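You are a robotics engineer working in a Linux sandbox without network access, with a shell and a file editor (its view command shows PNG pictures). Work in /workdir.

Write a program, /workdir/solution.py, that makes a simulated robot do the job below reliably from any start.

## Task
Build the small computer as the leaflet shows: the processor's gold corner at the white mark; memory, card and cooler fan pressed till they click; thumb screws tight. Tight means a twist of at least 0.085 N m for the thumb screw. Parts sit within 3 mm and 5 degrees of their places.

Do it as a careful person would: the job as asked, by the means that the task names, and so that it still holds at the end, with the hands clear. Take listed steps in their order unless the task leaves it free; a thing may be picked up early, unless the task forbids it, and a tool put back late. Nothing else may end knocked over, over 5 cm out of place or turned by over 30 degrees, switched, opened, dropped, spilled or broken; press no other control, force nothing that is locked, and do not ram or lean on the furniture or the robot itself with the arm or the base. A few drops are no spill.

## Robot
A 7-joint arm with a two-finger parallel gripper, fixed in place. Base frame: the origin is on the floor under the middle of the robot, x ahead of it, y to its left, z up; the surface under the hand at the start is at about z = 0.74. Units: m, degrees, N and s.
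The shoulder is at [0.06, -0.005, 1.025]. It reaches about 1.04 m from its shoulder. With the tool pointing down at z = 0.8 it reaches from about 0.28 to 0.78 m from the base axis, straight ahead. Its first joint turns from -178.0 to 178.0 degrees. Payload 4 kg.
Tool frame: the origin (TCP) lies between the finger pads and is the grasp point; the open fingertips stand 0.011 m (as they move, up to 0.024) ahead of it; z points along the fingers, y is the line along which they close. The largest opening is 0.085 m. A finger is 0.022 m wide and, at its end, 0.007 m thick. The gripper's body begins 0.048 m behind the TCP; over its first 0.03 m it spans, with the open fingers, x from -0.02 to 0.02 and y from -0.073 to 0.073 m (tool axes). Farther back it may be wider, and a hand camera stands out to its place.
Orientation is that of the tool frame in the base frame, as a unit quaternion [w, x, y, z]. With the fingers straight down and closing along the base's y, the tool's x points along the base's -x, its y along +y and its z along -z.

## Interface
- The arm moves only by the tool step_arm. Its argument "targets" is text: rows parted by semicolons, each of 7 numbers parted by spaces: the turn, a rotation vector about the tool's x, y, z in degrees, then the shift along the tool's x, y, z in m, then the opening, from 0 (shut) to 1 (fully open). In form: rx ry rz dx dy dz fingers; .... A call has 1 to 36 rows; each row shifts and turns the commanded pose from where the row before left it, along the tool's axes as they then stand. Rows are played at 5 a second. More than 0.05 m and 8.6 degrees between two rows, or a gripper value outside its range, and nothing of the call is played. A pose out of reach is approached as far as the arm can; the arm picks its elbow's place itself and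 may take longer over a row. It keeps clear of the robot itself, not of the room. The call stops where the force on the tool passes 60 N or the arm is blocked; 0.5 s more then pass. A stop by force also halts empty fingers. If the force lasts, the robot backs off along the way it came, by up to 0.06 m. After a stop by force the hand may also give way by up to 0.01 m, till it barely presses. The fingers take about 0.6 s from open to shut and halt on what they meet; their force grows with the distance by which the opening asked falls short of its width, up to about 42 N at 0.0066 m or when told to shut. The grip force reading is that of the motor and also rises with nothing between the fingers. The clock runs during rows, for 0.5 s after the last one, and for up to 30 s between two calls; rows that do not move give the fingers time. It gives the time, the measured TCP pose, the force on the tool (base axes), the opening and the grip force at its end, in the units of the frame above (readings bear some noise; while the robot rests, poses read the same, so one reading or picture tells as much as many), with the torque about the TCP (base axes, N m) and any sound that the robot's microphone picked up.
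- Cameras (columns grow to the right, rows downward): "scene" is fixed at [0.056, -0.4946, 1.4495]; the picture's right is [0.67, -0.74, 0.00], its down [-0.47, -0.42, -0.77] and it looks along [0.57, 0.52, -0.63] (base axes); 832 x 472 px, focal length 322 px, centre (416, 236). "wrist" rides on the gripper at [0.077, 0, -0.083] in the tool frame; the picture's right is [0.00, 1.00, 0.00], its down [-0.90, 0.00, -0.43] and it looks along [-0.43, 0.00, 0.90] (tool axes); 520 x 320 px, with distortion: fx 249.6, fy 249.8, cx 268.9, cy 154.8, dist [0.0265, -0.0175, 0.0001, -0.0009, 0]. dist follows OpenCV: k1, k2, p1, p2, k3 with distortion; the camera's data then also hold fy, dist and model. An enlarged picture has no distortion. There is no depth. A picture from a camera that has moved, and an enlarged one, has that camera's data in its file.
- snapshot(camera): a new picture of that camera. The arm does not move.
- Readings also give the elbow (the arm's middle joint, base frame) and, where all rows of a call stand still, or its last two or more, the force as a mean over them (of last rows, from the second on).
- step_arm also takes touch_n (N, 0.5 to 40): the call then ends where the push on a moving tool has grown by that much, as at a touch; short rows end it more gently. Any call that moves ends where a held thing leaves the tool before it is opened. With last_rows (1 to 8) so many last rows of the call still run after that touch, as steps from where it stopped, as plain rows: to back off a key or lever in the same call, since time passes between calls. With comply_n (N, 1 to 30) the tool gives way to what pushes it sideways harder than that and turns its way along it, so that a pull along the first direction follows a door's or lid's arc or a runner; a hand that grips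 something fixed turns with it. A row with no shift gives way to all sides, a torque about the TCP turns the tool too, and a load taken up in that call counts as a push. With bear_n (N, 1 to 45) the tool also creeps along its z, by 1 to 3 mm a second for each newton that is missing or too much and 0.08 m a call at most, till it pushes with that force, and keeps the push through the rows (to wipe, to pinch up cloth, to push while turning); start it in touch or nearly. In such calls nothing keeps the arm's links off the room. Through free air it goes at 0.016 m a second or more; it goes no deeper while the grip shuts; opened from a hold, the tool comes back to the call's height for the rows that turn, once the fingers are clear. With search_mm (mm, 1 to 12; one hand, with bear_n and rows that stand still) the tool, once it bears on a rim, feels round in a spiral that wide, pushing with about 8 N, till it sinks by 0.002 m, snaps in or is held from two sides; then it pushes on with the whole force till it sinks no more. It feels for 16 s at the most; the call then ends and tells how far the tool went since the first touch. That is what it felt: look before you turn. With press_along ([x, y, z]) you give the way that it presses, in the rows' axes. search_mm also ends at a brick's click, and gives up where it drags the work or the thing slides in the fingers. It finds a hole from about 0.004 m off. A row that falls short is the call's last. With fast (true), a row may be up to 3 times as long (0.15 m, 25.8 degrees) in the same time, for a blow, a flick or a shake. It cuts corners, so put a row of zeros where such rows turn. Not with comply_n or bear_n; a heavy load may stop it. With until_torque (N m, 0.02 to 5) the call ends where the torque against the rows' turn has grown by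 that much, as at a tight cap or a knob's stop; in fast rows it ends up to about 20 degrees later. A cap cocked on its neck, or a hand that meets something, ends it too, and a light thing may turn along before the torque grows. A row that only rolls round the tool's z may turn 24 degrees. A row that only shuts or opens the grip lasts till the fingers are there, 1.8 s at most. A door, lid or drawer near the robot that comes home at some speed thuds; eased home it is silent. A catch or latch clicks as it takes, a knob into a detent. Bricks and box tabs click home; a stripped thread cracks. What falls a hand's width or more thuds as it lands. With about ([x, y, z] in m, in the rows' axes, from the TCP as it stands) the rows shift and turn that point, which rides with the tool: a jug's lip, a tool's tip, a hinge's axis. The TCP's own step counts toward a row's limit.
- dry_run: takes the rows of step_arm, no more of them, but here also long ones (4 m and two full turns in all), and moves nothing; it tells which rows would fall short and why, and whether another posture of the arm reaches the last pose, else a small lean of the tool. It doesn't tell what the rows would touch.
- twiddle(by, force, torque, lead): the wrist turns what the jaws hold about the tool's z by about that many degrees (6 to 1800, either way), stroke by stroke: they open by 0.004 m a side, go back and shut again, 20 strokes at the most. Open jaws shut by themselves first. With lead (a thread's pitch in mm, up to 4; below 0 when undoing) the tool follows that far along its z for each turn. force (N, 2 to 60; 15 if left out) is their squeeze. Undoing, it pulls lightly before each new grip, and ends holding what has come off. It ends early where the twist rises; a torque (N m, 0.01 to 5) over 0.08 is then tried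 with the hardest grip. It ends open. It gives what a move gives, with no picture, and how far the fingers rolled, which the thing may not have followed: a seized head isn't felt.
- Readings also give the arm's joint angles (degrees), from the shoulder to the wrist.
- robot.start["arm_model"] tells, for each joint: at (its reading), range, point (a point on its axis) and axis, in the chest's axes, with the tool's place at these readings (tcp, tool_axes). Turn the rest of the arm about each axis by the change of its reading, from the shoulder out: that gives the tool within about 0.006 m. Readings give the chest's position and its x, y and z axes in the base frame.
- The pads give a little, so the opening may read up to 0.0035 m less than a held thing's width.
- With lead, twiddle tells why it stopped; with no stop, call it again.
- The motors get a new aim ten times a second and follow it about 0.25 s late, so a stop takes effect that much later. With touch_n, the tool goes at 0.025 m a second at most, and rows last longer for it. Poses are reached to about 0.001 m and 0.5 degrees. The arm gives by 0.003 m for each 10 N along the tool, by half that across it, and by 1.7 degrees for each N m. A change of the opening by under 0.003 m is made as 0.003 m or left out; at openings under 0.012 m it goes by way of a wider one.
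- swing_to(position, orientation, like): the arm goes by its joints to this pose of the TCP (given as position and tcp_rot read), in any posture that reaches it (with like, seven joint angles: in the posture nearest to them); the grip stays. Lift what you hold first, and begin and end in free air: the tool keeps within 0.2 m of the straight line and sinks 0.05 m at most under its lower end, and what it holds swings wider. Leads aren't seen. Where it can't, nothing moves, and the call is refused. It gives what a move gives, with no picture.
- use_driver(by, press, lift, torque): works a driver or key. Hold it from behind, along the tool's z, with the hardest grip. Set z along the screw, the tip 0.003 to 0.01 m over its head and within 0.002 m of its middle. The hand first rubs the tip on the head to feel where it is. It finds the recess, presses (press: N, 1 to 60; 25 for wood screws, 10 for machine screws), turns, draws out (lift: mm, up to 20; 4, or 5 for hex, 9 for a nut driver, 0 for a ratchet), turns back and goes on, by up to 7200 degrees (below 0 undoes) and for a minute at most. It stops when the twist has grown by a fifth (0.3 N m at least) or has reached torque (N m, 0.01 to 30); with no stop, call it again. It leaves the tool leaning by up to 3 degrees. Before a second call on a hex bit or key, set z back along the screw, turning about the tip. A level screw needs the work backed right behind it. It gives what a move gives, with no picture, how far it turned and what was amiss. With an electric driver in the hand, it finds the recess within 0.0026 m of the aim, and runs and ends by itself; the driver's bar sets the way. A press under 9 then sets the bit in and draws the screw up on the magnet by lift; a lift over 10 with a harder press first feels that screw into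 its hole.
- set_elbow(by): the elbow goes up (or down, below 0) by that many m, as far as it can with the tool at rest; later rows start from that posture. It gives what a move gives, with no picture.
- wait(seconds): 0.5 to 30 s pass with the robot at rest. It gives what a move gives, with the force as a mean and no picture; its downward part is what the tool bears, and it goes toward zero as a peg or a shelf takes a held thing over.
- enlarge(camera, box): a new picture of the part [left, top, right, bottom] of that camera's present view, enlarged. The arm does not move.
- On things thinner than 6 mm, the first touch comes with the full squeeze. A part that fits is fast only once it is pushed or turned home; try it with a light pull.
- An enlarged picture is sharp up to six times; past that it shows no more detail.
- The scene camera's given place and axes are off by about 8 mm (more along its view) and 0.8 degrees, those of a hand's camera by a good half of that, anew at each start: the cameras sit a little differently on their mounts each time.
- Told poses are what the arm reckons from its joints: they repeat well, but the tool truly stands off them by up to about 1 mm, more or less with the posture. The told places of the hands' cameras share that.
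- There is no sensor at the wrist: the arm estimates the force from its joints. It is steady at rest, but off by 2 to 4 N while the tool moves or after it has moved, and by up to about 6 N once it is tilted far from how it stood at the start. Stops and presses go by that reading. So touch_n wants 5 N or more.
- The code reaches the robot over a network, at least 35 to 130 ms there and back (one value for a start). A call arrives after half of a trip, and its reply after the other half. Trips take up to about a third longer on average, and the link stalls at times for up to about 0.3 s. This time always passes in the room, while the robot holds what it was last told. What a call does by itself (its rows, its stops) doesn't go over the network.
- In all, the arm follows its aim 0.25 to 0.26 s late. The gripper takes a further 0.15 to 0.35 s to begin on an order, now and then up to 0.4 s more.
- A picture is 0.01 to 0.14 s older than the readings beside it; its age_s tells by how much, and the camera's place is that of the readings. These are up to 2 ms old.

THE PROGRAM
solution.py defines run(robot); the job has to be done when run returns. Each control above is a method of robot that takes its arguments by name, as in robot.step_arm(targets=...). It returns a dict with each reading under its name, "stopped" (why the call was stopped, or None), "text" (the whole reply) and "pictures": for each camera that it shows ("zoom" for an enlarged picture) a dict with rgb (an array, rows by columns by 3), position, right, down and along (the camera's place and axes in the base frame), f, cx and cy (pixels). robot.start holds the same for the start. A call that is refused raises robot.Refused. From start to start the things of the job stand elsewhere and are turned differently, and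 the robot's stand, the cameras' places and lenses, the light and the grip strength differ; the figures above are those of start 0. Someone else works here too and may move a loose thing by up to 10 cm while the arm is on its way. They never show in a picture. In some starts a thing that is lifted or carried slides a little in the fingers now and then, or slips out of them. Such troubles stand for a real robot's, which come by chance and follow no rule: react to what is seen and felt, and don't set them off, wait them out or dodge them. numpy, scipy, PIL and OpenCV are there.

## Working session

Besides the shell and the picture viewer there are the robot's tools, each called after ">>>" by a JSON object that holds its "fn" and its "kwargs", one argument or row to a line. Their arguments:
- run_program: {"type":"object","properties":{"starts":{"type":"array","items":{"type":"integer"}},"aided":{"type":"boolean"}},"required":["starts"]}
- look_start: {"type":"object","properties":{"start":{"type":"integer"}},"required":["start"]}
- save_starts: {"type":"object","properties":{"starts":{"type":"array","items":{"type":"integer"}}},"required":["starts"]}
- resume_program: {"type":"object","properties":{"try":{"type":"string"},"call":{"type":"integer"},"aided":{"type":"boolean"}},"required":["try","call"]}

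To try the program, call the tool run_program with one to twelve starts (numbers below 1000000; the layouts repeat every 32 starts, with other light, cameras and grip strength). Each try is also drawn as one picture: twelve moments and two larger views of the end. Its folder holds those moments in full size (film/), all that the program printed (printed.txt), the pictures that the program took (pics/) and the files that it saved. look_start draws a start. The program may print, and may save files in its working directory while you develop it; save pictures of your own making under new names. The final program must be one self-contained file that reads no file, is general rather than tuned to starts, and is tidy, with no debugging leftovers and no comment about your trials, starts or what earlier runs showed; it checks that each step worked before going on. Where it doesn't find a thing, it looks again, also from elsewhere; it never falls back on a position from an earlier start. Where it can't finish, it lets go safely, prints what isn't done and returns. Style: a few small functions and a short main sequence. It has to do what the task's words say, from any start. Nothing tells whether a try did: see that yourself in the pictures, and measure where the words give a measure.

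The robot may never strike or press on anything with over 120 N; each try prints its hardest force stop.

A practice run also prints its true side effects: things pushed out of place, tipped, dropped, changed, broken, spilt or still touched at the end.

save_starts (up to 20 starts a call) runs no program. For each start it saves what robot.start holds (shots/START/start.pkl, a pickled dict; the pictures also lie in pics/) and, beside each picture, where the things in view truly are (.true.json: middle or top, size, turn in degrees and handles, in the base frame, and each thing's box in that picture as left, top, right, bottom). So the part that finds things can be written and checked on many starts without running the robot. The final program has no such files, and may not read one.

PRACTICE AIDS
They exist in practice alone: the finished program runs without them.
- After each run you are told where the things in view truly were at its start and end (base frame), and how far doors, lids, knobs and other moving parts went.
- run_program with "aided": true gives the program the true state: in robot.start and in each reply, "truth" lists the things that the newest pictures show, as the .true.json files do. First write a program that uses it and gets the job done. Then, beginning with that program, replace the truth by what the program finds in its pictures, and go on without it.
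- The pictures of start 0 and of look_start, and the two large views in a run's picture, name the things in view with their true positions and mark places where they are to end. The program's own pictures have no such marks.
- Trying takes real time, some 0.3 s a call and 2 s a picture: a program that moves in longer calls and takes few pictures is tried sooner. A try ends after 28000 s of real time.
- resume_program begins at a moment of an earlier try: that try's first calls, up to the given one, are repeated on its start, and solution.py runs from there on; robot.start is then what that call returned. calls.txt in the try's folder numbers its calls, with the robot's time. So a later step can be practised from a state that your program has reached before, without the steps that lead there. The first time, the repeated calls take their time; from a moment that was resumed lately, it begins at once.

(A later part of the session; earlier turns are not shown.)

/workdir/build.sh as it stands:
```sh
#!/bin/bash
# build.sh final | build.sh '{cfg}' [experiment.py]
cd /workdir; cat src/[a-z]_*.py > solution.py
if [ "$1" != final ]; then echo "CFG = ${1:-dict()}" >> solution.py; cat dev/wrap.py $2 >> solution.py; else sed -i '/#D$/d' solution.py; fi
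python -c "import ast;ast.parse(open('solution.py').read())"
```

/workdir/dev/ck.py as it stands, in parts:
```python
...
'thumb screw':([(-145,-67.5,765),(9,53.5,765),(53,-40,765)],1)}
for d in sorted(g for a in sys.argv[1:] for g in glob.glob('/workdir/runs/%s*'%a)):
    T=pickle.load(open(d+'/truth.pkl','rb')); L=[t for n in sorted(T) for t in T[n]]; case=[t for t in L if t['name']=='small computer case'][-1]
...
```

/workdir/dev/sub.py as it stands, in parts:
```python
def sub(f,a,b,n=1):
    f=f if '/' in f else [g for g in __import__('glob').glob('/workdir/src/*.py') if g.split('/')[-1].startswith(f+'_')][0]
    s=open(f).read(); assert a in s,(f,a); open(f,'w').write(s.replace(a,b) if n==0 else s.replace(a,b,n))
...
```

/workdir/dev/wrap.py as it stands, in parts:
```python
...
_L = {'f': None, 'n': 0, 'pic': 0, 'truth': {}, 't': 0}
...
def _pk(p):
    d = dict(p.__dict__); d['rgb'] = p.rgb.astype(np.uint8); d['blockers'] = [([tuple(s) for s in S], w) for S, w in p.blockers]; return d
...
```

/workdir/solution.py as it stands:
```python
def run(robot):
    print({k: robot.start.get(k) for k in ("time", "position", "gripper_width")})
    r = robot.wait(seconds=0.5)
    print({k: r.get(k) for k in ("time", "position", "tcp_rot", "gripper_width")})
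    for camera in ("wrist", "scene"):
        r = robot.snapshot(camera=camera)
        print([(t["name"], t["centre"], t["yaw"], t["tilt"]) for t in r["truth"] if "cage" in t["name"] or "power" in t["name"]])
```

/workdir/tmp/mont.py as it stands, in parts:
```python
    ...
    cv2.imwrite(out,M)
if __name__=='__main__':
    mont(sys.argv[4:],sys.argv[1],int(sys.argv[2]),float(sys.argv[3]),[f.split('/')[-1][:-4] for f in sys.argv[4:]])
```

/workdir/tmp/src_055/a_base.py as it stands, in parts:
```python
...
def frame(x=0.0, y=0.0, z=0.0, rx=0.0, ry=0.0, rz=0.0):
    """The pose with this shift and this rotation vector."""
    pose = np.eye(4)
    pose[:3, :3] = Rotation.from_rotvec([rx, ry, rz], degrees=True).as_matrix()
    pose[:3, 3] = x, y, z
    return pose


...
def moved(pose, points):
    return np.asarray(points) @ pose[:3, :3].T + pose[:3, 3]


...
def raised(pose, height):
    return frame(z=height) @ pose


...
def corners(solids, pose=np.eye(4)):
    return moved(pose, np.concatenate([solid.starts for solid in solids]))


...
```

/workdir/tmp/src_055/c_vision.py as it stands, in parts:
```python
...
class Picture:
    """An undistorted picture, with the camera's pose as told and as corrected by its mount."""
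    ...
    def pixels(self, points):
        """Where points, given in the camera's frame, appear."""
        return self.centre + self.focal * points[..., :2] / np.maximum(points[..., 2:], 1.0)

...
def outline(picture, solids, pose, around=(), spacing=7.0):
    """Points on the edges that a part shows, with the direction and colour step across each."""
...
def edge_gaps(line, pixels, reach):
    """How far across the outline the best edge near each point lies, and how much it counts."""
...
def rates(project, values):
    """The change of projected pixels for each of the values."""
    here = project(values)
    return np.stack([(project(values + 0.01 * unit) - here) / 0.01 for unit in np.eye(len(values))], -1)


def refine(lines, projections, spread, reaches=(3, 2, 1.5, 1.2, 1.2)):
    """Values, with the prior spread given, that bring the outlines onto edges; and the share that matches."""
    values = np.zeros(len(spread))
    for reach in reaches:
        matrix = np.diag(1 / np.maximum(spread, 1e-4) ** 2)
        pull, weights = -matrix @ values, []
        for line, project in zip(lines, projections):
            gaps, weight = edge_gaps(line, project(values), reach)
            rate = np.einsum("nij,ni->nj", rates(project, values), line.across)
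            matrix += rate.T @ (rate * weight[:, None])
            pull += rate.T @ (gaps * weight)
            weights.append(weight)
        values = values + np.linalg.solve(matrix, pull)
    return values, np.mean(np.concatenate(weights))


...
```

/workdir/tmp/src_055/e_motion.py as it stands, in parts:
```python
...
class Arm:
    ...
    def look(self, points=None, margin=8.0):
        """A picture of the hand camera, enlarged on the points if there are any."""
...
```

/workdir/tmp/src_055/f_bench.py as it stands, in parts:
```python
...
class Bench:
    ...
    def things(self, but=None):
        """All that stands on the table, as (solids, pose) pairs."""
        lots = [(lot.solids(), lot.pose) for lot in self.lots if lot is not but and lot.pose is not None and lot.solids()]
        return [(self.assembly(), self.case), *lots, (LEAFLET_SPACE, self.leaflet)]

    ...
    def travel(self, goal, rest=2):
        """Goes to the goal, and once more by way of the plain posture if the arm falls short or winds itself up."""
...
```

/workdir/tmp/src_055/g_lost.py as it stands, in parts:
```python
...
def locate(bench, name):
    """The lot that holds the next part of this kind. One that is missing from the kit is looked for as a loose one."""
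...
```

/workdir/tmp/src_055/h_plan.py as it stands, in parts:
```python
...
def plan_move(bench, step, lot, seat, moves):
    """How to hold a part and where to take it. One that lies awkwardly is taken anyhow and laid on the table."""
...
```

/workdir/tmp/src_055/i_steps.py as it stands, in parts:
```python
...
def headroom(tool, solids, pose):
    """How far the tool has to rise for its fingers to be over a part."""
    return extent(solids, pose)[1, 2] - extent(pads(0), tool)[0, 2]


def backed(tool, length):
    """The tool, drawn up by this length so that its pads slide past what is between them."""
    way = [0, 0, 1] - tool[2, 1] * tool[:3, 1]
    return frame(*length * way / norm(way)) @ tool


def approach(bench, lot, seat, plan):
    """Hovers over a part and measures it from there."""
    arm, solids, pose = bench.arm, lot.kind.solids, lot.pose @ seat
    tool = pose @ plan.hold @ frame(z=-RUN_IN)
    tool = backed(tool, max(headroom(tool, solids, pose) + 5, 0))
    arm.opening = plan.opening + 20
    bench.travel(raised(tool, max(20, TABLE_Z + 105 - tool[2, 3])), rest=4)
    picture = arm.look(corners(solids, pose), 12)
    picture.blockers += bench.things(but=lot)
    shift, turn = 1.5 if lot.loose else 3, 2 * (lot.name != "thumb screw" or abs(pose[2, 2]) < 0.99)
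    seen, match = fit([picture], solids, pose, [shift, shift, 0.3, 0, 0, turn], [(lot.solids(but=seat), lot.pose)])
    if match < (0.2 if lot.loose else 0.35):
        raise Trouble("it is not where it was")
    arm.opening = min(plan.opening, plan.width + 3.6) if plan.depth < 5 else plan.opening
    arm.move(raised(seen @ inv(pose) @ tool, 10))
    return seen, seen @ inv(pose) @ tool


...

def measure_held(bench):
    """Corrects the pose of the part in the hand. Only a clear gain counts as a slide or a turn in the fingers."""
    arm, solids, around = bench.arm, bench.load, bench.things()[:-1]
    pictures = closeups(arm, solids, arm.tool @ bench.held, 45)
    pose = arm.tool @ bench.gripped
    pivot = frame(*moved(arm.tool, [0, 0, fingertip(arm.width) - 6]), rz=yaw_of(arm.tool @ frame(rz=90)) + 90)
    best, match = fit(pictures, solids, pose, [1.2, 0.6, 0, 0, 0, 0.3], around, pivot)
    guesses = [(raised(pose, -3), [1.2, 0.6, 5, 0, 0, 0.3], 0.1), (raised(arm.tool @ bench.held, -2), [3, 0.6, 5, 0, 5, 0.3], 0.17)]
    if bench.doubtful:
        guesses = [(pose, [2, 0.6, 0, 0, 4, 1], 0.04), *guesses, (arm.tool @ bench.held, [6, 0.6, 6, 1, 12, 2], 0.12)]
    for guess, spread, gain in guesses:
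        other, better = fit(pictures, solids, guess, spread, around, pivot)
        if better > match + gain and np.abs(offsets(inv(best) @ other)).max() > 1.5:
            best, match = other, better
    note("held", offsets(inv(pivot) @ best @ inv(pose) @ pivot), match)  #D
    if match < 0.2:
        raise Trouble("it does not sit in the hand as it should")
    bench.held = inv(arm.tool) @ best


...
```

```bash
cd /workdir; sed -n 352,423p runs/056_start223/calls.txt | awk '{printf "%s:%s%s ", $1, int($2), substr($4,1,1)}'; echo; sed -n '1,/def refit_lots/p' src/g_lost.py | grep -v "#D$" | cut -c1-190
```

```text
352:969e 353:970e 354:972s 355:974s 356:976s 357:978s 358:980s 359:982s 360:984s 361:986s 362:988s 363:990s 364:992s 365:994s 366:996s 367:996e 368:997e 369:997e 370:997e 371:1003s 372:1003e 373:1008s 374:1008e 375:1009s 376:1012s 377:1013s 378:1015s 379:1016s 380:1017s 381:1018s 382:1020s 383:1022s 384:1026s 385:1026e 386:1026e 387:1026e 388:1029e 389:1031s 390:1035s 391:1037s 392:1039s 393:1041s 394:1042e 395:1042e 396:1042e 397:1042e 398:1047s 399:1047e 400:1054s 401:1054e 402:1055s 403:1058s 404:1059s 405:1061s 406:1063s 407:1065s 408:1067s 409:1071s 410:1071e 411:1075s 412:1075e 413:1085s 414:1085e 415:1086s 416:1089s 417:1090s 418:1091s 419:1093s 420:1095s 421:1096w 422:1096s 423:1096s 
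# ---------------------------------------------------------------- finding a part that fell

Aspects = namedtuple("Aspects", "directions spots normals shades area points across length")
HUES = np.array([[1 / 3, 1 / 3, 1 / 3], [1, -1, 0], [0.5, 0.5, -1]], np.float32).T
QUARTER_TURNS = np.array([frame(0, 0, 0, *turn) for turn in Rotation.create_group("O").as_rotvec(degrees=True)])
SAMPLES, UNKNOWN_SHADE = 120, 8.0


def palette_of(name):
    return np.unique([solid.colour for solid in KINDS[name].solids], axis=0)


@lru_cache(None)
def aspects_of(name):
    """How a part looks from many directions: spots on its faces and points on its edges, about its middle."""
    solids = placed(KINDS[name].solids, frame(*-middle_of(KINDS[name].solids)))
    picks, aspects = np.arange(SAMPLES) * 0.618034 % 1, []
    for k, height in enumerate(np.linspace(-0.995, 0.995, 200)):
        camera = frame(rz=137.508 * k) @ frame(ry=np.degrees(np.arccos(height))) @ frame(rz=23) @ frame(z=400, rx=180)
        view = plain_view(camera, norm(corners(solids), axis=1).max())
        seen = view.pixels(corners(solids, inv(camera)))
        rays = view.rays(pixel_grid(seen.min(0), seen.max(0), 50))
        depth, colour, normal = trace([(solids, frame())], camera, rays)
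        hits, line = np.flatnonzero(depth < np.inf), outline(view, solids, frame(), spacing=5)
        apart = np.sort(np.unique(np.round(line.points @ camera[:3, :2] / 2), axis=0, return_index=True)[1])
        some, few = (indices[(picks * len(indices)).astype(int)] for indices in (hits, apart))
        shades = norm(colour[some, None] / shading(normal[some, None]) - palette_of(name), axis=2).argmin(1)
        aspects.append((-camera[:3, 2], moved(camera, rays[some] * depth[some, None]).T, normal[some].T, shades,
                        len(hits) * np.ptp(seen, axis=0).prod(), line.points[few].T, camera[:3, :2] @ line.across[few].T, len(apart)))
    aspects = Aspects(*(np.array(field, np.float32) for field in zip(*aspects)))
    return aspects._replace(area=aspects.area / aspects.area.max(), length=aspects.length / aspects.length.max())


def shade_of(rgb):
    """Brightness and two measures of hue, in a scale where a change of light is a shift."""
    return np.log(np.asarray(rgb, np.float32) + 20) @ HUES


def likelihood(seen, usual, spread):
    return 1 / spread.prod(-1) / (1 + (((seen - usual) / spread) ** 2).sum(-1) / 5) ** 4


def leeway(shade):
    return [0.22, 0.025, 0.025] + [0, 0.12, 0.12] * norm(shade[..., 1:], axis=-1, keepdims=True)


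def explained(seen, colour, clear):
    """How well each pixel goes with the others that should show the same known surface."""
    usual, spread, surfaces = shade_of(colour), np.zeros(seen.shape), colour.round() @ [1, 500, 250000]
    for surface in np.unique(surfaces):
        these = surfaces == surface
        shade = usual[these][0]
        misses = seen[these & clear] - shade
        misses = np.r_[misses[norm(misses / leeway(shade), axis=1) < 3], np.outer([-1, 0, 1] * 10, leeway(shade))]
        usual[these] += np.median(misses, 0)
        spread[these] = 1.5 * np.median(abs(misses - np.median(misses, 0)), 0) + [0.03, 0.01, 0.01]
    return np.max([likelihood(seen, np.roll(usual, shift, (0, 1)), np.roll(spread, shift, (0, 1)))
                   for shift in product((-1, 0, 1), repeat=2)], 0)


class Clues:
    """The edges in a picture, and where it shows one of a part's colours rather than the things known to be there."""

    def __init__(self, picture, name, things):
        self.picture, self.aspects = picture, aspects_of(name)
        columns, rows = np.array(picture.rgb.shape[1::-1]) // 2
        rays = picture.rays(np.stack(np.meshgrid(range(columns), range(rows)), -1).reshape(-1, 2) * 2 + 0.5)
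        depth, colour, _ = (np.reshape(field, (rows, columns, -1)) for field in trace(things, picture.pose, rays))
        hidden = trace(picture.blockers, picture.pose, rays)[0].reshape(rows, columns) <= depth[..., 0]
        clear = cv2.dilate(hidden.astype(np.uint8), None, iterations=2, borderValue=1) == 0
        self.depth = np.where(clear, cv2.dilate(depth, None) + 4, 0)
        rgb = picture.rgb[:2 * rows, :2 * columns]
        seen = shade_of(cv2.resize(rgb, (columns, rows), interpolation=cv2.INTER_AREA))
        seen -= np.median((seen - shade_of(colour))[clear], 0)
        known = explained(seen, colour, clear) + UNKNOWN_SHADE
        self.gains = np.array([np.clip(np.log(likelihood(seen, shade, leeway(shade)) / known) / 2, -1, 1) * clear
                               for colour in palette_of(name) for shade in shade_of([0.55 * colour, colour])], np.float32)
        self.edges = edge_field(np.log(cv2.GaussianBlur(rgb, (0, 0), 0.6) + 30))

    def blur(self, width):
        """Spreads the clues over so many mm."""
        pixels = max(width * self.picture.focal / 700, 0.4)
        self.colours = np.array([cv2.GaussianBlur(gain, (0, 0), pixels) for gain in self.gains])
        self.field = cv2.GaussianBlur(self.edges, (0, 0), pixels) * np.sqrt(1 + pixels)

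    def spots(self, views, points):
        """The rows and columns where points appear, and whether they are in sight."""
        points = views[:, :3, :3] @ points + views[:, :3, 3:]
        u, v = (np.clip((points[:, k] / points[:, 2] * self.picture.focal + self.picture.centre[k] + 0.5) / 2, 0, side - 1).astype(int)
                for k, side in enumerate(self.depth.shape[::-1]))
        return v, u, points[:, 2] < self.depth[v, u]

    def scores(self, poses, count, lenience):
        """How much better the picture is explained with the part's middle in each pose, by so many of its points."""
        views, aspects = (inv(self.picture.pose) @ poses).astype(np.float32), self.aspects
        k = (np.einsum("nji,nj->ni", views[:, :3, :3], -views[:, :3, 3]) @ aspects.directions.T).argmax(1)
        v, u, shows = self.spots(views, aspects.spots[k, :, :count])
        lit = (poses[:, 2:3, :3].astype(np.float32) @ aspects.normals[k, :, :count])[:, 0] > 0.6
        colours = (self.colours[2 * aspects.shades[k, :count].astype(int) + lit, v, u] + lenience) * shows
        v, u, shows = self.spots(views, aspects.points[k, :, :count])
        x, y = np.moveaxis(views[:, :2, :3] @ aspects.across[k, :, :count], 1, 0)
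        edges = (self.field[v, u, 0] * (x * x - y * y) + self.field[v, u, 1] * 2 * x * y) * shows
        return colours.mean(1) * aspects.area[k] + 2 * (1 - lenience) * edges.mean(1) * aspects.length[k]


class Ground:
    """The height of what a part may rest on, round a point. Into its own stand the part may also sink."""

    def __init__(self, things, stand, point, radius):
        self.low, side = point[:2] - radius, int(radius)
        rays = np.c_[pixel_grid([-radius / 1e6] * 2, [radius / 1e6] * 2, side) * [1, -1], np.ones(side ** 2)]
        firm = [([solid for solid in solids if all(solid is not other for other in stand)], pose) for solids, pose in things]
        under, over = (np.maximum(1e6 - trace(some, frame(*point[:2], 1e6, rx=180), rays)[0], TABLE_Z).reshape(side, side)
                       for some in (firm, things))
        self.under, self.over = cv2.erode(under, None), cv2.dilate(over, None, iterations=2)

    def settled(self, poses, points):
        """The poses, raised or lowered so that the points neither sink into the ground nor float over it."""
        spots = poses[:, :3, :3] @ points.T + poses[:, :3, 3:]
        u, v = (np.clip((spots[:, k] - self.low[k]) / 2, 0, len(self.under) - 1).astype(int) for k in (0, 1))
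        poses[:, 2, 3] += np.clip(0, (self.under[v, u] - spots[:, 2]).max(1) - 2, (self.over[v, u] - spots[:, 2]).max(1) + 2)
        return poses


def varied(poses, shifts, turns):
    poses = poses.copy()
    poses[:, :3, :3] = Rotation.from_rotvec(turns, degrees=True).as_matrix() @ poses[:, :3, :3]
    poses[:, :3, 3] += shifts
    return poses


def likely_poses(name, pictures, things, fellows, last, radius=170):
    """The poses round its last one, and off its fellows' middles, in which a part best explains the pictures."""
    solids, random = KINDS[name].solids, np.random.default_rng(0)
    middle, sides = frame(*middle_of(solids)), np.ptp(extent(solids), axis=0)
    size = np.sqrt(np.sort(sides)[1:].prod()) * 1.5
    strides = np.array([(sides + size) / 4, 75 * size / np.sqrt(sides @ sides - sides ** 2)])
    last, outside = last @ middle, corners(solids, inv(middle))
    clues = [Clues(picture, name, things) for picture in pictures]
    ground = Ground(things, KINDS[name].stand, last[:3, 3], radius + size)
    feet = np.r_[aspects_of(name).spots[::3, :, 7], outside[np.unique((random.normal(size=(200, 3)) @ outside.T).argmax(1))]]

    def rate(poses, width):
        for clue in clues:
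            clue.blur(width * size / 2)
        batches = [ground.settled(batch, feet) for batch in np.array_split(poses, 1 + len(poses) // 500)]
        scores = [np.mean([clue.scores(batch, 40 if width > 0.1 else SAMPLES, max(6 * width - 0.3, 0)) for clue in clues], 0)
                  for batch in batches]
        return np.concatenate(scores) - sum(norm(poses[:, :3, 3] - fellow, axis=1) < 8 for fellow in fellows)

    def climb(poses, widths, share):
        """Improves each pose by ever smaller random steps, going on with a share of them each time."""
        for width in np.geomspace(*widths, 20):
            tries = np.repeat(poses, 24, 0)
            steps = random.normal(size=(len(tries), 2, 3)) * random.choice([0, 0.5, 1.5], (len(tries), 2, 3)) * width * strides
            steps[::24] = 0
            tries = varied(tries, *np.einsum("nij,nkj->kni", tries[:, :3, :3], steps))
            scores = rate(tries, width).reshape(-1, 24)
            order = np.argsort(-scores.max(1))[:int(share * len(poses)) + 1]
            poses, scores = tries[24 * order + scores.argmax(1)[order]], scores.max(1)[order]
        return distinct(name, poses[scores > scores[0] - 0.4]), scores[0]

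    count = 50000
    anyhow = varied(QUARTER_TURNS[random.integers(24, size=count)], last[:3, 3] + random.uniform(-radius, radius, (count, 3)),
                    random.normal(size=(count, 3)) * random.choice([2, 25], (count, 1)))
    anyhow = varied(anyhow, 0, random.uniform(-180, 180, (count, 1)) * [0, 0, 1])
    alike = varied(np.tile(last, (count // 4, 1, 1)), *random.standard_t(3, (2, count // 4, 3)) * [[[10]], [[5]]])
    twins = [turn for turn in QUARTER_TURNS if np.allclose(extent(solids, turn @ inv(middle)), extent(solids, inv(middle)), 0.4)]
    seeds = [pose @ turn for poses, keep, width in ((anyhow, 350, 0.2), (alike, 50, 0.06))
             for pose in climb(poses[np.argsort(-rate(poses, width))[:keep]], (width, 0.025), 0.89)[0][:2] for turn in twins]
    poses, score = climb(np.array(seeds * 4), (0.06, 0.006), 1)
    return [pose @ inv(middle) for pose in poses[:10]], score


def turn_between(name, pose, other):
    """By how many degrees two poses of a part differ."""
    return min(norm(offsets(inv(other) @ pose @ turn)[3:]) for turn in turns_of(name))


def distinct(name, poses):
    chosen = []
    for pose in poses:
        if all(turn_between(name, pose, other) > 20 or norm((pose - other)[:3, 3]) > 10 for other in chosen):
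            chosen.append(pose)
    return chosen


def colour_gains(picture, solids, poses, things):
    """For each of a part's possible poses, the area that it explains better than the known things do, and all that it covers."""
    seen = np.concatenate([corners(solids, inv(picture.pose) @ pose) for pose in poses])
    low, high = picture.pixels(seen).min(0), picture.pixels(seen).max(0)
    pixels = pixel_grid(low - 20, high + 20, 160)
    pixels = pixels[picture.inside(pixels, 1)]
    pixels = pixels[trace(picture.blockers, picture.pose, picture.rays(pixels))[0] > seen[:, 2].min()]
    if len(pixels) < 500:
        return np.zeros((2, len(poses)))
    depth, behind, _ = trace(things, picture.pose, picture.rays(pixels))
    depths, colours, _ = map(np.array, zip(*(trace([(solids, pose)], picture.pose, picture.rays(pixels)) for pose in poses)))
    shades = shade_of(sampled(cv2.GaussianBlur(picture.rgb, (0, 0), 0.8), pixels[None])[0])
    usual = shade_of([behind, *np.where((depths < depth)[..., None], colours, behind)])
    misses = (shades - usual - np.median(shades - usual, (0, 1))) / (2 * leeway(usual))
    hits = (1 / (1 + (misses ** 2).sum(2))).sum(1)
    return np.array([hits[1:] - hits[0], (depths < depth).sum(1)]) * (high - low + 40).prod() * (seen[:, 2].mean() / picture.focal / 160) ** 2


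def best_pose(name, pictures, things, poses, last):
    """Of a part's possible poses, the one that close pictures bear out best, in doubt the one most like its last.

    Also gives the share of its edges, and that of its area, which speak for it.
    """
    solids = KINDS[name].solids
    middle, sides = frame(*middle_of(solids)), np.ptp(extent(solids), axis=0)
    spread = [2, 2, 2, *230 / np.sqrt(sides @ sides - sides ** 2)]
    poses, matches = zip(*(fit(pictures, solids, pose, spread, things, pose @ middle) for pose in poses))
    gains, areas = np.mean([colour_gains(picture, solids, poses, things) for picture in pictures], 0)
    merits = gains - [turn_between(name, pose, last) / 30 for pose in poses]
    best = np.argmax(np.where(np.array(matches) > max(matches) - 0.12, merits, -np.inf))
    again = fit(pictures, solids, poses[best], spread, things, poses[best] @ middle)
    return *max(again, (poses[best], matches[best]), key=lambda result: result[1]), gains[best] / (areas[best] + 1)


def at_rest(name, pose):
    """The pose, made level if it nearly is, and brought to the table, the case's floor or the stand if it is nearly there."""
    if name == "thumb screw":
        pose = pose @ frame(rz=np.degrees(np.arctan2(-pose[2, 1], -pose[2, 0])))
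    kind, axis = KINDS[name], pose[:3, abs(pose[2, :3]).argmax()]
    middle, tilt = extent(kind.solids, pose).mean(0), np.degrees(np.cross(axis, [0, 0, np.sign(axis[2])]))
    pose = frame(*middle, *tilt * (norm(tilt) < 2)) @ frame(*-middle) @ pose
    levels = np.array([TABLE_Z, FLOOR_Z, TABLE_Z + extent(kind.solids, kind.seats[0])[0, 2]])
    gap = min(levels - extent(kind.solids, pose)[0, 2], key=abs)
    return raised(pose, gap * (abs(gap) < 2))


def look_round(bench, point, radius):
    """Pictures of the space round a point from several sides, other ones each time."""
    arm, pictures = bench.arm, []
    here = frame(*point, rz=bearing(point) + np.random.uniform(-25, 25))
    arm.go(raised(arm.tool, np.clip(LOOK_Z - arm.tool[2, 3], 0, 60)), rest=0)
    arm.opening = FULL_OPENING
    for offset in ((0, -170, 0), (-130, 0, 0), (0, 170, 0), (110, 0, 0)):
        spot = np.clip(moved(inv(bench.case) @ here, offset), [-420, -230, -8], [520, 100, -8])
        bench.travel(view_pose(moved(bench.case, spot), point), rest=3)
        pictures.append(arm.look(corners([box(-radius, radius, -radius, radius, -20, 20, GREY)], here), 0))
        pictures[-1].blockers.append((LEAFLET_SPACE, bench.leaflet))
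    return pictures


def refit_lots(bench, pictures, spot):
```

View /workdir/runs/056_start223/pics/466_wrist.png

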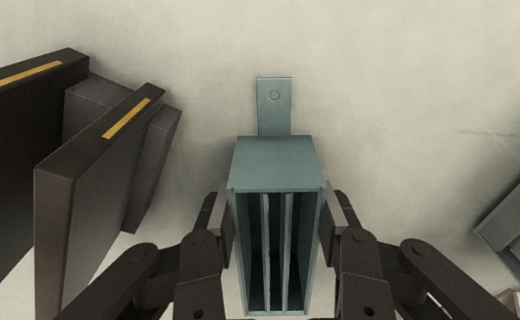

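```bash
cd /workdir; for d in runs/*; do n=$(ls $d/fits/*.pkl 2>/dev/null | wc -l); l=$(test -f $d/log.txt && echo L); [ $n -gt 0 -o -n "$l" ] && echo -n "$(basename $d | sed 's/_start/:/'):$n$l "; done | cut -c1-2500; echo; cat src/d_detect.py | cut -c1-170; cat dev/elib.py | cut -c1-200
```

```text
011:15:32L 012:15:16L 013:1:46L 013:15:31L 013:5:46L 014:1:37L 014:15:50L 015:1:122L 015:15:59L 015:5:98L 016:1:0L 017:1:0L 018:15:80L 018:2:39L 018:5:80L 018:7:22L 019:15:0L 020:15:0L 021:15:0L 022:15:6L 023:15:39L 024:0:128L 024:10:93L 024:11:64L 024:12:147L 024:13:126L 024:3:136L 024:4:142L 024:6:111L 024:8:140L 024:9:140L 025:10:155L 025:11:163L 025:12:142L 025:13:163L 025:3:189L 025:4:157L 025:6:162L 025:7:153L 026:1:58L 026:14:58L 026:15:58L 026:16:58L 026:17:58L 026:5:58L 027:11:93L 027:3:96L 027:8:84L 027:9:112L 028:0:111L 028:1:107L 028:10:113L 028:12:113L 028:2:107L 028:4:107L 028:7:142L 028:9:124L 030:4:3L 031:11:109L 031:13:108L 031:14:114L 031:16:107L 031:17:110L 031:18:107L 031:3:109L 031:7:110L 032:13:17L 032:16:17L 033:1:363L 033:15:118L 033:19:118L 033:5:115L 033:6:110L 033:8:118L 

# ---------------------------------------------------------------- finding things on the table

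CELL, LEVEL = 2.5, 6.0


def tone(rgb):
    """Colours in a scale where hue counts more than brightness."""
    logs = np.log(np.asarray(rgb, np.float32) + 20)
    return logs - 0.5 * logs.mean(-1, keepdims=True)


def pixel_grid(low, high, count):
    return np.stack(np.meshgrid(*np.linspace(low, high, count).T), -1).reshape(-1, 2)


def top_outline(solids):
    """Some 150 points on the edges that a thing shows from above, and the direction across each."""
    line = outline(plain_view(frame(z=2e4, rx=180), np.abs(corners(solids)).max()), solids, frame(), spacing=3)
    few = np.linspace(0, len(line.points) - 1, 150).astype(int)
    return line.points[few], np.degrees(np.arctan2(-line.across[few, 1], line.across[few, 0]))


def edge_field(image):
    """At every other pixel, the doubled direction across an edge, as a vector that is the longer the clearer the edge."""
    dx, dy = (cv2.Sobel(image, -1, *order)[..., :3] for order in ((1, 0), (0, 1)))
    field = cv2.GaussianBlur(np.dstack([part @ np.ones(3, np.float32) for part in (dx * dx - dy * dy, 2 * dx * dy)]), (0, 0), 0.7)[::2, ::2]
    return field / (norm(field, axis=2, keepdims=True) + 0.5)


class Chart:
    """The edges that several pictures show over a rectangle of the table, height by height."""

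    def __init__(self, pictures, origin, size):
        self.pictures, self.origin, self.layers = pictures, origin, {}
        self.columns, self.rows = (int(side / CELL) for side in size)
        self.images = []
        for picture in pictures:
            size = picture.rgb.shape[1::-1]
            hidden = trace(picture.blockers, picture.pose, picture.rays(pixel_grid([0, 0], size, 80)))[0] < np.inf
            clear = cv2.erode(1 - hidden.reshape(80, 80).astype(np.float32), None, borderValue=0)
            self.images.append(np.dstack([np.log(cv2.GaussianBlur(picture.rgb, (0, 0), 0.6) + 30), cv2.resize(clear, size)]))

    def layer(self, level):
        """For each of twelve directions, how well the pictures agree on an edge at this height."""
        if level not in self.layers:
            total, seen = 0, 0.3
            for picture, image in zip(self.pictures, self.images):
                view = inv(picture.pose) @ self.origin @ frame(z=level * LEVEL)
                lens = np.c_[np.diag([picture.focal] * 2 + [0])[:, :2], [*picture.centre, 1]]
                flat = cv2.warpPerspective(image, lens @ (view[:3, [0, 1, 3]] * [CELL / 2, CELL / 2, 1]),
                                           (2 * self.columns, 2 * self.rows), flags=cv2.INTER_LINEAR | cv2.WARP_INVERSE_MAP)
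                weight = flat[::2, ::2, 3:] ** 4
                total, seen = total + weight * edge_field(flat), seen + weight
            turn = np.radians(30 * np.arange(12))
            self.layers[level] = np.moveaxis(total / seen @ [np.cos(turn), np.sin(turn)] * 100, 2, 0).astype(np.int16)
        return self.layers[level]

    def candidates(self, solids, taken, count):
        """The likeliest poses of a thing, away from the (solids, pose) pairs already taken."""
        points, across = top_outline(solids)
        radius, levels = norm(points[:, :2], axis=1).max(), np.round(points[:, 2] / LEVEL).astype(int)
        rim = int(radius / CELL) + 2
        cells = np.stack(np.meshgrid(np.arange(self.columns), np.arange(self.rows), [0]), -1).reshape(-1, 3) * CELL
        free = np.ones((self.rows, self.columns), np.uint8)
        for other, pose in taken:
            cv2.fillConvexPoly(free, np.round(footprint(other, inv(self.origin) @ pose) / CELL).astype(np.int32), 0)
        layers = {level: np.pad(self.layer(level) * free, ((0, 0), (rim, rim), (rim, rim))) for level in set(levels)}
        yaws = np.linspace(0, 360, 4 * int(max(radius, 40) / 2.5), endpoint=False)
        scores = np.zeros((len(yaws), self.rows, self.columns), np.int16)
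        for score, yaw in zip(scores, yaws):
            spots = np.round(moved(frame(rz=yaw), points)[:, :2] / CELL).astype(int) + rim
            for (x, y), level, direction in zip(spots, levels, np.round((across + yaw) / 15).astype(int) % 12):
                score += layers[level][direction, y:y + self.rows, x:x + self.columns]
        best = scores.max(0)
        peaks = np.flatnonzero(best == cv2.dilate(best, np.ones((9, 9))))
        return [self.origin @ frame(*cells[k], rz=yaws[scores.reshape(len(yaws), -1)[:, k].argmax()])
                for k in peaks[np.argsort(-best.flat[peaks])[:count]]]


def colour_errors(picture, solids, poses):
    """How ill each of a thing's possible poses explains the colours at the spots where these poses differ."""
    extent = np.concatenate([picture.pixels(corners(solids, inv(picture.pose) @ pose)) for pose in poses])
    pixels = pixel_grid(extent.min(0), extent.max(0), 110)
    traces = [trace([(solids, pose)], picture.pose, picture.rays(pixels)) for pose in poses]
    nearest = np.min([depth for depth, _, _ in traces], 0)
    keep = picture.inside(pixels, 1) & (nearest < trace(picture.blockers, picture.pose, picture.rays(pixels))[0])
    telling = norm(np.ptp([tone(colour[keep]) for _, colour, _ in traces], axis=0), axis=1) > 0.25
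    if telling.sum() < 30:
        return np.ones(len(poses))
    seen = tone(sampled(cv2.GaussianBlur(picture.rgb, (0, 0), 1.0), pixels[None, keep])[0])
    misses = [seen - tone(colour[keep]) for _, colour, _ in traces]
    light = np.median(np.mean(misses, 0)[~telling], 0) if (~telling).sum() > 100 else 0
    return np.array([np.minimum(((miss[telling] - light) ** 2).sum(1), 1).mean() for miss in misses])



def shot(arm, target, size, name):
    p = arm.look(corners([box(-size, size, -size, size, 0, 1, GREY)], frame(*target)), 0)
    cv2.imwrite(name + '.png', p.rgb[..., ::-1].astype(np.uint8)); pk = dict(p.__dict__); pk['rgb'] = p.rgb.astype(np.uint8); pk['blockers'] = []
    pickle.dump(pk, open(name + '.pkl', 'wb'))
def aim(arm, target, heading, pitch, dist, up=12):
    t = hand_pose([0, 0, 0], heading, pitch); c = t @ arm.camera @ arm.mount
    return frame(*(np.array(target) - moved(c, [0, -dist * np.tan(np.radians(up)), dist]))) @ t

def views(bench, B, specs, k=0):
    arm = bench.arm; yaw = yaw_of(B); arm.opening = FULL_OPENING
    for tgt, size, vs in specs:
        for h, p in vs:
            T = moved(B, tgt); d = 150
            while True:
                tool = aim(arm, T, yaw + h, p, d)
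                if clearance((85,), tool, [s for t in bench.things() for s in placed(*t)]) > 15: break
                d += 10
            note('view', k, tgt, h, p, d)
            try: bench.travel(tool, rest=4)
            except Trouble: note('miss')
            shot(arm, T, size, 'v%02d' % k); k += 1
```

```bash
cd /workdir; export OMP_NUM_THREADS=1; cat > dev/wd.py <<'E'
# wd.py RUNGLOB: worst-direction shares of saved fits
import sys,glob,pickle,re,collections,numpy as np
src=''.join(l for f in sorted(glob.glob('/workdir/src/*.py')) for l in open(f) if not l.rstrip().endswith('#D')); exec(src)
def pic(d):
    p=Picture.__new__(Picture); p.__dict__.update(d); p.rgb=p.rgb.astype(np.float32); p.blockers=[([Solid(*s) for s in S],w) for S,w in d['blockers']]; return p
def load(f):
    pks,solids,pose,spread,around,q,m=pickle.load(open(f,'rb'))
    return [pic(d) for d in pks],[Solid(*s) for s in solids],pose,spread,[([Solid(*s) for s in S],w) for S,w in around],q,m
def shares(pictures,solids,pose,around=()):
    hit,al=np.zeros(3),np.zeros(3)
    for p in pictures:
        l=outline(p,solids,pose,around)
        if len(l.points)<9: continue
        proj=lambda v:p.pixels(moved(inv(p.pose)@pose@frame(*v),l.points))
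        R=rates(proj,np.zeros(3)); r=np.einsum('nij,ni->nj',R,l.across)**2/(R**2).sum(1).max(1,keepdims=True)
        g,w=edge_gaps(l,proj(np.zeros(3)),1.2); hit+=w@r; al+=r.sum(0)
    return hit/np.maximum(al,1e-6),al
if __name__=='__main__':
    D=collections.defaultdict(list)
    for d in sorted(g for a in sys.argv[1:] for g in glob.glob('/workdir/runs/%s*'%a)):
        name=None; rows=[]
        for line in open(d+'/log.txt'):
            s=re.match(r'== step \d+ (.*) after',line)
            if s: name=s[1]
            f=re.match(r' +fit#(\d+) (\S+) d .* m ([\d.]+)',line)
            if f and name: rows.append((name,f[2],int(f[1]),float(f[3])))
        import itertools
        for (name,who),g in itertools.groupby(rows,lambda r:r[:2]):
            if who not in('inspect','approach','check','measure_held'): continue
            g=list(g); r=max(g,key=lambda r:r[3]) if who=='inspect' else g[0]
            try: P,S,pose,spread,around,q,m=load('%s/fits/%03d.pkl'%(d,r[2]))
            except FileNotFoundError: continue
            s,al=shares(P,S,q,around); D[who,name].append((m,*s[:2],*al[:2]))
    for k in sorted(D):
        a=np.array(D[k]); print('%-13s%-12s n%3d'%(*k,len(a)),' '.join('%s %.2f/%.2f/%.2f'%(n,*np.percentile(a[:,i],[0,15,50])) for i,n in enumerate(['m','x','y'])),'N',np.median(a[:,3:],0).round())
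E
time python3 dev/wd.py 028 031 | cut -c1-150 | head -50
```

```text
approach     cage         n 16 m 0.82/0.85/0.86 x 0.87/0.88/0.90 y 0.57/0.68/0.72 N [452.  93.]
approach     card         n 16 m 0.72/0.76/0.80 x 0.72/0.77/0.81 y 0.63/0.66/0.71 N [159.  25.]
approach     case fan     n 16 m 0.71/0.79/0.93 x 0.78/0.82/0.89 y 0.70/0.81/0.93 N [20. 75.]
approach     cooler fan   n 17 m 0.81/0.84/0.86 x 0.69/0.79/0.93 y 0.73/0.80/0.82 N [ 84. 104.]
approach     drive        n 33 m 0.62/0.76/0.87 x 0.60/0.79/0.89 y 0.48/0.63/0.71 N [113.   9.]
approach     heatsink     n 16 m 0.77/0.80/0.83 x 0.37/0.48/0.51 y 0.82/0.86/0.89 N [112. 585.]
approach     mainboard    n 16 m 0.64/0.71/0.78 x 0.65/0.69/0.75 y 0.63/0.70/0.80 N [644. 601.]
approach     memory       n 39 m 0.50/0.72/0.86 x 0.50/0.70/0.76 y 0.51/0.71/0.87 N [  5. 119.]
approach     power unit   n 17 m 0.76/0.82/0.87 x 0.55/0.74/0.82 y 0.81/0.86/0.88 N [130. 281.]
approach     processor    n 17 m 0.64/0.65/0.68 x 0.66/0.70/0.73 y 0.51/0.55/0.61 N [159. 128.]
approach     thumb screw  n 48 m 0.63/0.69/0.72 x 0.64/0.68/0.72 y 0.66/0.70/0.75 N [55. 34.]
check        cage         n 16 m 0.76/0.81/0.87 x 0.83/0.86/0.91 y 0.53/0.60/0.67 N [1077.  228.]
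check        card         n 16 m 0.67/0.72/0.83 x 0.65/0.71/0.85 y 0.59/0.63/0.73 N [402.  57.]
check        case fan     n  1 m 0.91/0.91/0.91 x 0.81/0.81/0.81 y 0.94/0.94/0.94 N [ 32. 158.]
check        cooler fan   n 16 m 0.69/0.70/0.73 x 0.64/0.67/0.76 y 0.63/0.64/0.80 N [209. 208.]
check        drive        n  1 m 0.79/0.79/0.79 x 0.80/0.80/0.80 y 0.62/0.62/0.62 N [148.  16.]
check        heatsink     n 16 m 0.80/0.82/0.87 x 0.61/0.65/0.70 y 0.83/0.85/0.90 N [ 231. 1453.]
check        mainboard    n 16 m 0.63/0.67/0.73 x 0.55/0.60/0.66 y 0.67/0.71/0.77 N [1782. 1757.]
check        memory       n 31 m 0.40/0.56/0.63 x 0.51/0.57/0.63 y 0.42/0.56/0.63 N [ 47. 567.]
check        power unit   n 16 m 0.61/0.67/0.75 x 0.44/0.51/0.64 y 0.72/0.77/0.81 N [322. 749.]
check        processor    n 16 m 0.81/0.81/0.83 x 0.70/0.72/0.75 y 0.89/0.91/0.92 N [295. 312.]
check        thumb screw  n 47 m 0.66/0.72/0.76 x 0.64/0.69/0.75 y 0.65/0.73/0.78 N [97. 91.]
inspect      cage         n 16 m 0.69/0.74/0.83 x 0.71/0.74/0.83 y 0.62/0.67/0.81 N [412.  75.]
inspect      card         n 16 m 0.74/0.74/0.82 x 0.75/0.76/0.84 y 0.62/0.66/0.69 N [121.  27.]
inspect      case fan     n 16 m 0.68/0.70/0.73 x 0.73/0.76/0.83 y 0.63/0.67/0.70 N [ 51. 126.]
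inspect      cooler fan   n 18 m 0.06/0.83/0.88 x 0.02/0.74/0.89 y 0.09/0.86/0.95 N [71. 71.]
inspect      drive        n 32 m 0.58/0.75/0.79 x 0.55/0.74/0.81 y 0.66/0.70/0.78 N [134.  52.]
inspect      heatsink     n 16 m 0.85/0.86/0.89 x 0.50/0.53/0.61 y 0.92/0.93/0.95 N [ 93. 427.]
inspect      mainboard    n 16 m 0.72/0.75/0.79 x 0.75/0.79/0.84 y 0.70/0.73/0.75 N [407. 620.]
inspect      memory       n 32 m 0.81/0.84/0.90 x 0.63/0.68/0.78 y 0.83/0.87/0.93 N [ 49. 252.]
inspect      power unit   n 16 m 0.71/0.80/0.87 x 0.51/0.74/0.82 y 0.84/0.85/0.89 N [148. 205.]
inspect      processor    n 17 m 0.52/0.65/0.69 x 0.49/0.64/0.68 y 0.58/0.65/0.69 N [112. 140.]
inspect      thumb screw  n 48 m 0.54/0.69/0.82 x 0.70/0.81/0.89 y 0.48/0.65/0.80 N [ 62. 173.]
real	0m34.959s
user	0m33.367s
sys	0m0.756s
```

```bash
cd /workdir; cat > dev/e13.py <<'E'
# pictures with displaced beliefs, at the inspect view and at the approach view
def install(bench, step):
    k = _L['k']; _L['k'] += 1; arm = bench.arm
    if step.name not in ('heatsink', 'cooler fan', 'power unit', 'cage', 'case fan'): return
    lot = locate(bench, step.name); true = lot.pose; S = lot.kind.solids; out = []; rng = np.random.default_rng(k)
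    moves = [(0, 0)] + [(d * x, d * y) for x, y in ((1, 0), (-1, 0), (0, 1), (0, -1)) for d in rng.uniform([15, 35, 57], [35, 55, 63])]
    if step.name in ('power unit', 'cage'): moves = moves[:1] + moves[2:5] + moves[7:] + [(0, 85), (0, -85)]
    def shots(what, margin):
        for x, y in moves:
            pose = true @ frame(x, y); p = arm.look(corners(S, pose), margin); p.blockers += bench.things(but=lot); out.append((what, (x, y), pose, _pk(p)))
    shots('inspect', 15)
    plan = plan_move(bench, step, lot, lot.seats[0], 0)
    if plan.step:
        tool = true @ plan.hold @ frame(z=-RUN_IN); tool = backed(tool, max(headroom(tool, S, true) + 5, 0)); arm.opening = plan.opening + 20
        bench.travel(raised(tool, max(20, TABLE_Z + 105 - tool[2, 3])), rest=4); shots('approach', 12)
    pickle.dump((step.name, out), open('disp%02d.pkl' % k, 'wb'))
E
./build.sh 'dict()' dev/e13.py; grep -h "fit#" runs/033_start5/log.txt | awk '{print $2}' | sort | uniq -c
```

```text
     26 approach
      6 calibrate_camera
     26 check
     12 confirm
      1 find_case
     26 inspect
     53 measure_held
     30 measure_host
     12 sight_pads
      6 survey
```

>>> {"fn": "run_program", "kwargs": {
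  "starts": [31,16],
  "aided": true
}}

```text
start 31: the program ran to its end; ended at 64 s after 57 calls; force stops 0; side effects: none; picture: runs/057_start31/film.png
truly, at the start (base frame, m): small mainboard middle [0.285, 0.661, 0.768], turned -40.0 degrees; new processor middle [0.22, 0.388, 0.756], turned -51.0 degrees; small heatsink middle [0.18, 0.492, 0.757], turned 148.0 degrees; slim power unit middle [0.619, 0.253, 0.761], turned -49.0 degrees; twin drive cage middle [0.712, 0.209, 0.763], turned -31.0 degrees; small hard drive middle [0.805, 0.195, 0.78], turned -59.0 degrees; small hard drive middle [0.823, 0.166, 0.78], turned -59.0 degrees; white case fan middle [0.702, 0.377, 0.77], turned 133.0 degrees; thumb screw middle [0.282, 0.322, 0.763], turned -38.0 degrees; thumb screw middle [0.315, 0.296, 0.763], turned -38.0 degrees; thumb screw middle [0.348, 0.269, 0.763], turned -38.0 degrees; cooler fan middle [0.057, 0.656, 0.747], turned -158.0 degrees; blue memory module middle [0.535, 0.114, 0.76], turned -66.0 degrees; blue memory module middle [0.565, 0.127, 0.76], turned -66.0 degrees; network card middle [0.426, 0.159, 0.769], turned -33.0 degrees; processor rest middle [0.22, 0.388, 0.747], turned -51.0 degrees
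truly, at the end (base frame, m): small mainboard middle [0.285, 0.661, 0.768], turned -40.0 degrees; new processor middle [0.22, 0.388, 0.756], turned -51.0 degrees; small heatsink middle [0.18, 0.492, 0.757], turned 148.0 degrees; slim power unit middle [0.619, 0.253, 0.761], turned -49.0 degrees; twin drive cage middle [0.712, 0.209, 0.763], turned -31.0 degrees; small hard drive middle [0.805, 0.195, 0.78], turned -59.0 degrees; small hard drive middle [0.823, 0.166, 0.78], turned -59.0 degrees; white case fan middle [0.702, 0.377, 0.77], turned 133.0 degrees; thumb screw middle [0.282, 0.322, 0.763], turned -38.0 degrees; thumb screw middle [0.315, 0.296, 0.763], turned -38.0 degrees; thumb screw middle [0.348, 0.269, 0.763], turned -38.0 degrees; cooler fan middle [0.057, 0.656, 0.747], turned -158.0 degrees; blue memory module middle [0.535, 0.114, 0.76], turned -66.0 degrees; blue memory module middle [0.565, 0.127, 0.76], turned -66.0 degrees; network card middle [0.426, 0.159, 0.769], turned -33.0 degrees; processor rest middle [0.22, 0.388, 0.747], turned -51.0 degrees
EXC StopIteration() step 5

start 16: the program ran to its end; ended at 67 s after 57 calls; force stops 0; side effects: none; picture: runs/057_start16/film.png
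truly, at the start (base frame, m): small mainboard middle [0.252, 0.663, 0.768], turned -40.0 degrees; new processor middle [0.233, 0.362, 0.756], turned -50.0 degrees; small heatsink middle [0.188, 0.493, 0.757], turned 157.0 degrees; slim power unit middle [0.701, 0.283, 0.761], turned -41.0 degrees; twin drive cage middle [0.651, 0.049, 0.763], turned 131.0 degrees; small hard drive middle [0.829, 0.25, 0.78], turned -56.0 degrees; small hard drive middle [0.848, 0.222, 0.78], turned -56.0 degrees; white case fan middle [0.824, 0.086, 0.77], turned -113.0 degrees; thumb screw middle [0.304, 0.327, 0.763], turned -63.0 degrees; thumb screw middle [0.323, 0.29, 0.763], turned -63.0 degrees; thumb screw middle [0.343, 0.252, 0.763], turned -63.0 degrees; cooler fan middle [0.055, 0.578, 0.747], turned 21.0 degrees; blue memory module middle [0.584, 0.151, 0.76], turned -23.0 degrees; blue memory module middle [0.597, 0.18, 0.76], turned -23.0 degrees; network card middle [0.429, 0.182, 0.769], turned -65.0 degrees; processor rest middle [0.233, 0.362, 0.747], turned -50.0 degrees
truly, at the end (base frame, m): small mainboard middle [0.252, 0.663, 0.768], turned -40.0 degrees; new processor middle [0.233, 0.362, 0.756], turned -50.0 degrees; small heatsink middle [0.188, 0.493, 0.757], turned 157.0 degrees; slim power unit middle [0.701, 0.283, 0.761], turned -41.0 degrees; twin drive cage middle [0.651, 0.049, 0.763], turned 131.0 degrees; small hard drive middle [0.829, 0.25, 0.78], turned -56.0 degrees; small hard drive middle [0.848, 0.222, 0.78], turned -56.0 degrees; white case fan middle [0.824, 0.086, 0.77], turned -113.0 degrees; thumb screw middle [0.304, 0.327, 0.763], turned -63.0 degrees; thumb screw middle [0.323, 0.29, 0.763], turned -63.0 degrees; thumb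 screw middle [0.343, 0.252, 0.763], turned -63.0 degrees; cooler fan middle [0.055, 0.578, 0.747], turned 21.0 degrees; blue memory module middle [0.584, 0.151, 0.76], turned -23.0 degrees; blue memory module middle [0.597, 0.18, 0.76], turned -23.0 degrees; network card middle [0.429, 0.182, 0.769], turned -65.0 degrees; processor rest middle [0.233, 0.362, 0.747], turned -50.0 degrees
EXC StopIteration() step 5
```

```bash
cd /workdir; sed -i "s/    plan = plan_move(bench, step, lot, lot.seats\[0\], 0)/    plan = plan_move(bench, step if step.host == 'case' else step._replace(host='case', place=frame(-54, 27, 30)), lot, lot.seats[0], 0)/" dev/e13.py; ./build.sh 'dict()' dev/e13.py; grep -c "_replace(host" solution.py
```

```text
1
```

>>> {"fn": "run_program", "kwargs": {
  "starts": [31,16],
  "aided": true
}}

```text
start 31: the program ran to its end; ended at 117 s after 184 calls; force stops 0; side effects: none; picture: runs/058_start31/film.png
truly, at the start (base frame, m): small mainboard middle [0.285, 0.661, 0.768], turned -40.0 degrees; new processor middle [0.22, 0.388, 0.756], turned -51.0 degrees; small heatsink middle [0.18, 0.492, 0.757], turned 148.0 degrees; slim power unit middle [0.619, 0.253, 0.761], turned -49.0 degrees; twin drive cage middle [0.712, 0.209, 0.763], turned -31.0 degrees; small hard drive middle [0.805, 0.195, 0.78], turned -59.0 degrees; small hard drive middle [0.823, 0.166, 0.78], turned -59.0 degrees; white case fan middle [0.702, 0.377, 0.77], turned 133.0 degrees; thumb screw middle [0.282, 0.322, 0.763], turned -38.0 degrees; thumb screw middle [0.315, 0.296, 0.763], turned -38.0 degrees; thumb screw middle [0.348, 0.269, 0.763], turned -38.0 degrees; cooler fan middle [0.057, 0.656, 0.747], turned -158.0 degrees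; blue memory module middle [0.535, 0.114, 0.76], turned -66.0 degrees; blue memory module middle [0.565, 0.127, 0.76], turned -66.0 degrees; network card middle [0.426, 0.159, 0.769], turned -33.0 degrees; processor rest middle [0.22, 0.388, 0.747], turned -51.0 degrees
truly, at the end (base frame, m): small mainboard middle [0.285, 0.661, 0.768], turned -40.0 degrees; new processor middle [0.22, 0.388, 0.756], turned -51.0 degrees; small heatsink middle [0.18, 0.492, 0.757], turned 148.0 degrees; slim power unit middle [0.619, 0.253, 0.761], turned -49.0 degrees; twin drive cage middle [0.712, 0.209, 0.763], turned -31.0 degrees; small hard drive middle [0.805, 0.195, 0.78], turned -59.0 degrees; small hard drive middle [0.823, 0.166, 0.78], turned -59.0 degrees; white case fan middle [0.702, 0.377, 0.77], turned 133.0 degrees; thumb screw middle [0.282, 0.322, 0.763], turned -38.0 degrees; thumb screw middle [0.315, 0.296, 0.763], turned -38.0 degrees; thumb screw middle [0.348, 0.269, 0.763], turned -38.0 degrees; cooler fan middle [0.057, 0.656, 0.747], turned -158.0 degrees; blue memory module middle [0.535, 0.114, 0.76], turned -66.0 degrees; blue memory module middle [0.565, 0.127, 0.76], turned -66.0 degrees; network card middle [0.426, 0.159, 0.769], turned -33.0 degrees; small computer case middle [0.468, 0.407, 0.775], turned -45.0 degrees

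start 16: the program ran to its end; ended at 135 s after 184 calls; force stops 0; side effects: none; picture: runs/058_start16/film.png
truly, at the start (base frame, m): small mainboard middle [0.252, 0.663, 0.768], turned -40.0 degrees; new processor middle [0.233, 0.362, 0.756], turned -50.0 degrees; small heatsink middle [0.188, 0.493, 0.757], turned 157.0 degrees; slim power unit middle [0.701, 0.283, 0.761], turned -41.0 degrees; twin drive cage middle [0.651, 0.049, 0.763], turned 131.0 degrees; small hard drive middle [0.829, 0.25, 0.78], turned -56.0 degrees; small hard drive middle [0.848, 0.222, 0.78], turned -56.0 degrees; white case fan middle [0.824, 0.086, 0.77], turned -113.0 degrees; thumb screw middle [0.304, 0.327, 0.763], turned -63.0 degrees; thumb screw middle [0.323, 0.29, 0.763], turned -63.0 degrees; thumb screw middle [0.343, 0.252, 0.763], turned -63.0 degrees; cooler fan middle [0.055, 0.578, 0.747], turned 21.0 degrees; blue memory module middle [0.584, 0.151, 0.76], turned -23.0 degrees; blue memory module middle [0.597, 0.18, 0.76], turned -23.0 degrees; network card middle [0.429, 0.182, 0.769], turned -65.0 degrees; processor rest middle [0.233, 0.362, 0.747], turned -50.0 degrees
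truly, at the end (base frame, m): small mainboard middle [0.252, 0.663, 0.768], turned -40.0 degrees; new processor middle [0.233, 0.362, 0.756], turned -50.0 degrees; small heatsink middle [0.188, 0.493, 0.757], turned 157.0 degrees; slim power unit middle [0.701, 0.283, 0.761], turned -41.0 degrees; twin drive cage middle [0.651, 0.049, 0.763], turned 131.0 degrees; small hard drive middle [0.829, 0.25, 0.78], turned -56.0 degrees; small hard drive middle [0.848, 0.222, 0.78], turned -56.0 degrees; white case fan middle [0.824, 0.086, 0.77], turned -113.0 degrees; thumb screw middle [0.323, 0.29, 0.763], turned -63.0 degrees; thumb screw middle [0.343, 0.252, 0.763], turned -63.0 degrees; blue memory module middle [0.584, 0.151, 0.76], turned -23.0 degrees; blue memory module middle [0.597, 0.18, 0.76], turned -23.0 degrees; network card middle [0.429, 0.182, 0.769], turned -65.0 degrees; drive stand middle [0.838, 0.236, 0.751], turned 34.0 degrees; memory stand middle [0.591, 0.165, 0.746], turned -23.0 degrees; red plug middle [1.069, 0.037, 0.745], turned -45.0 degrees
```

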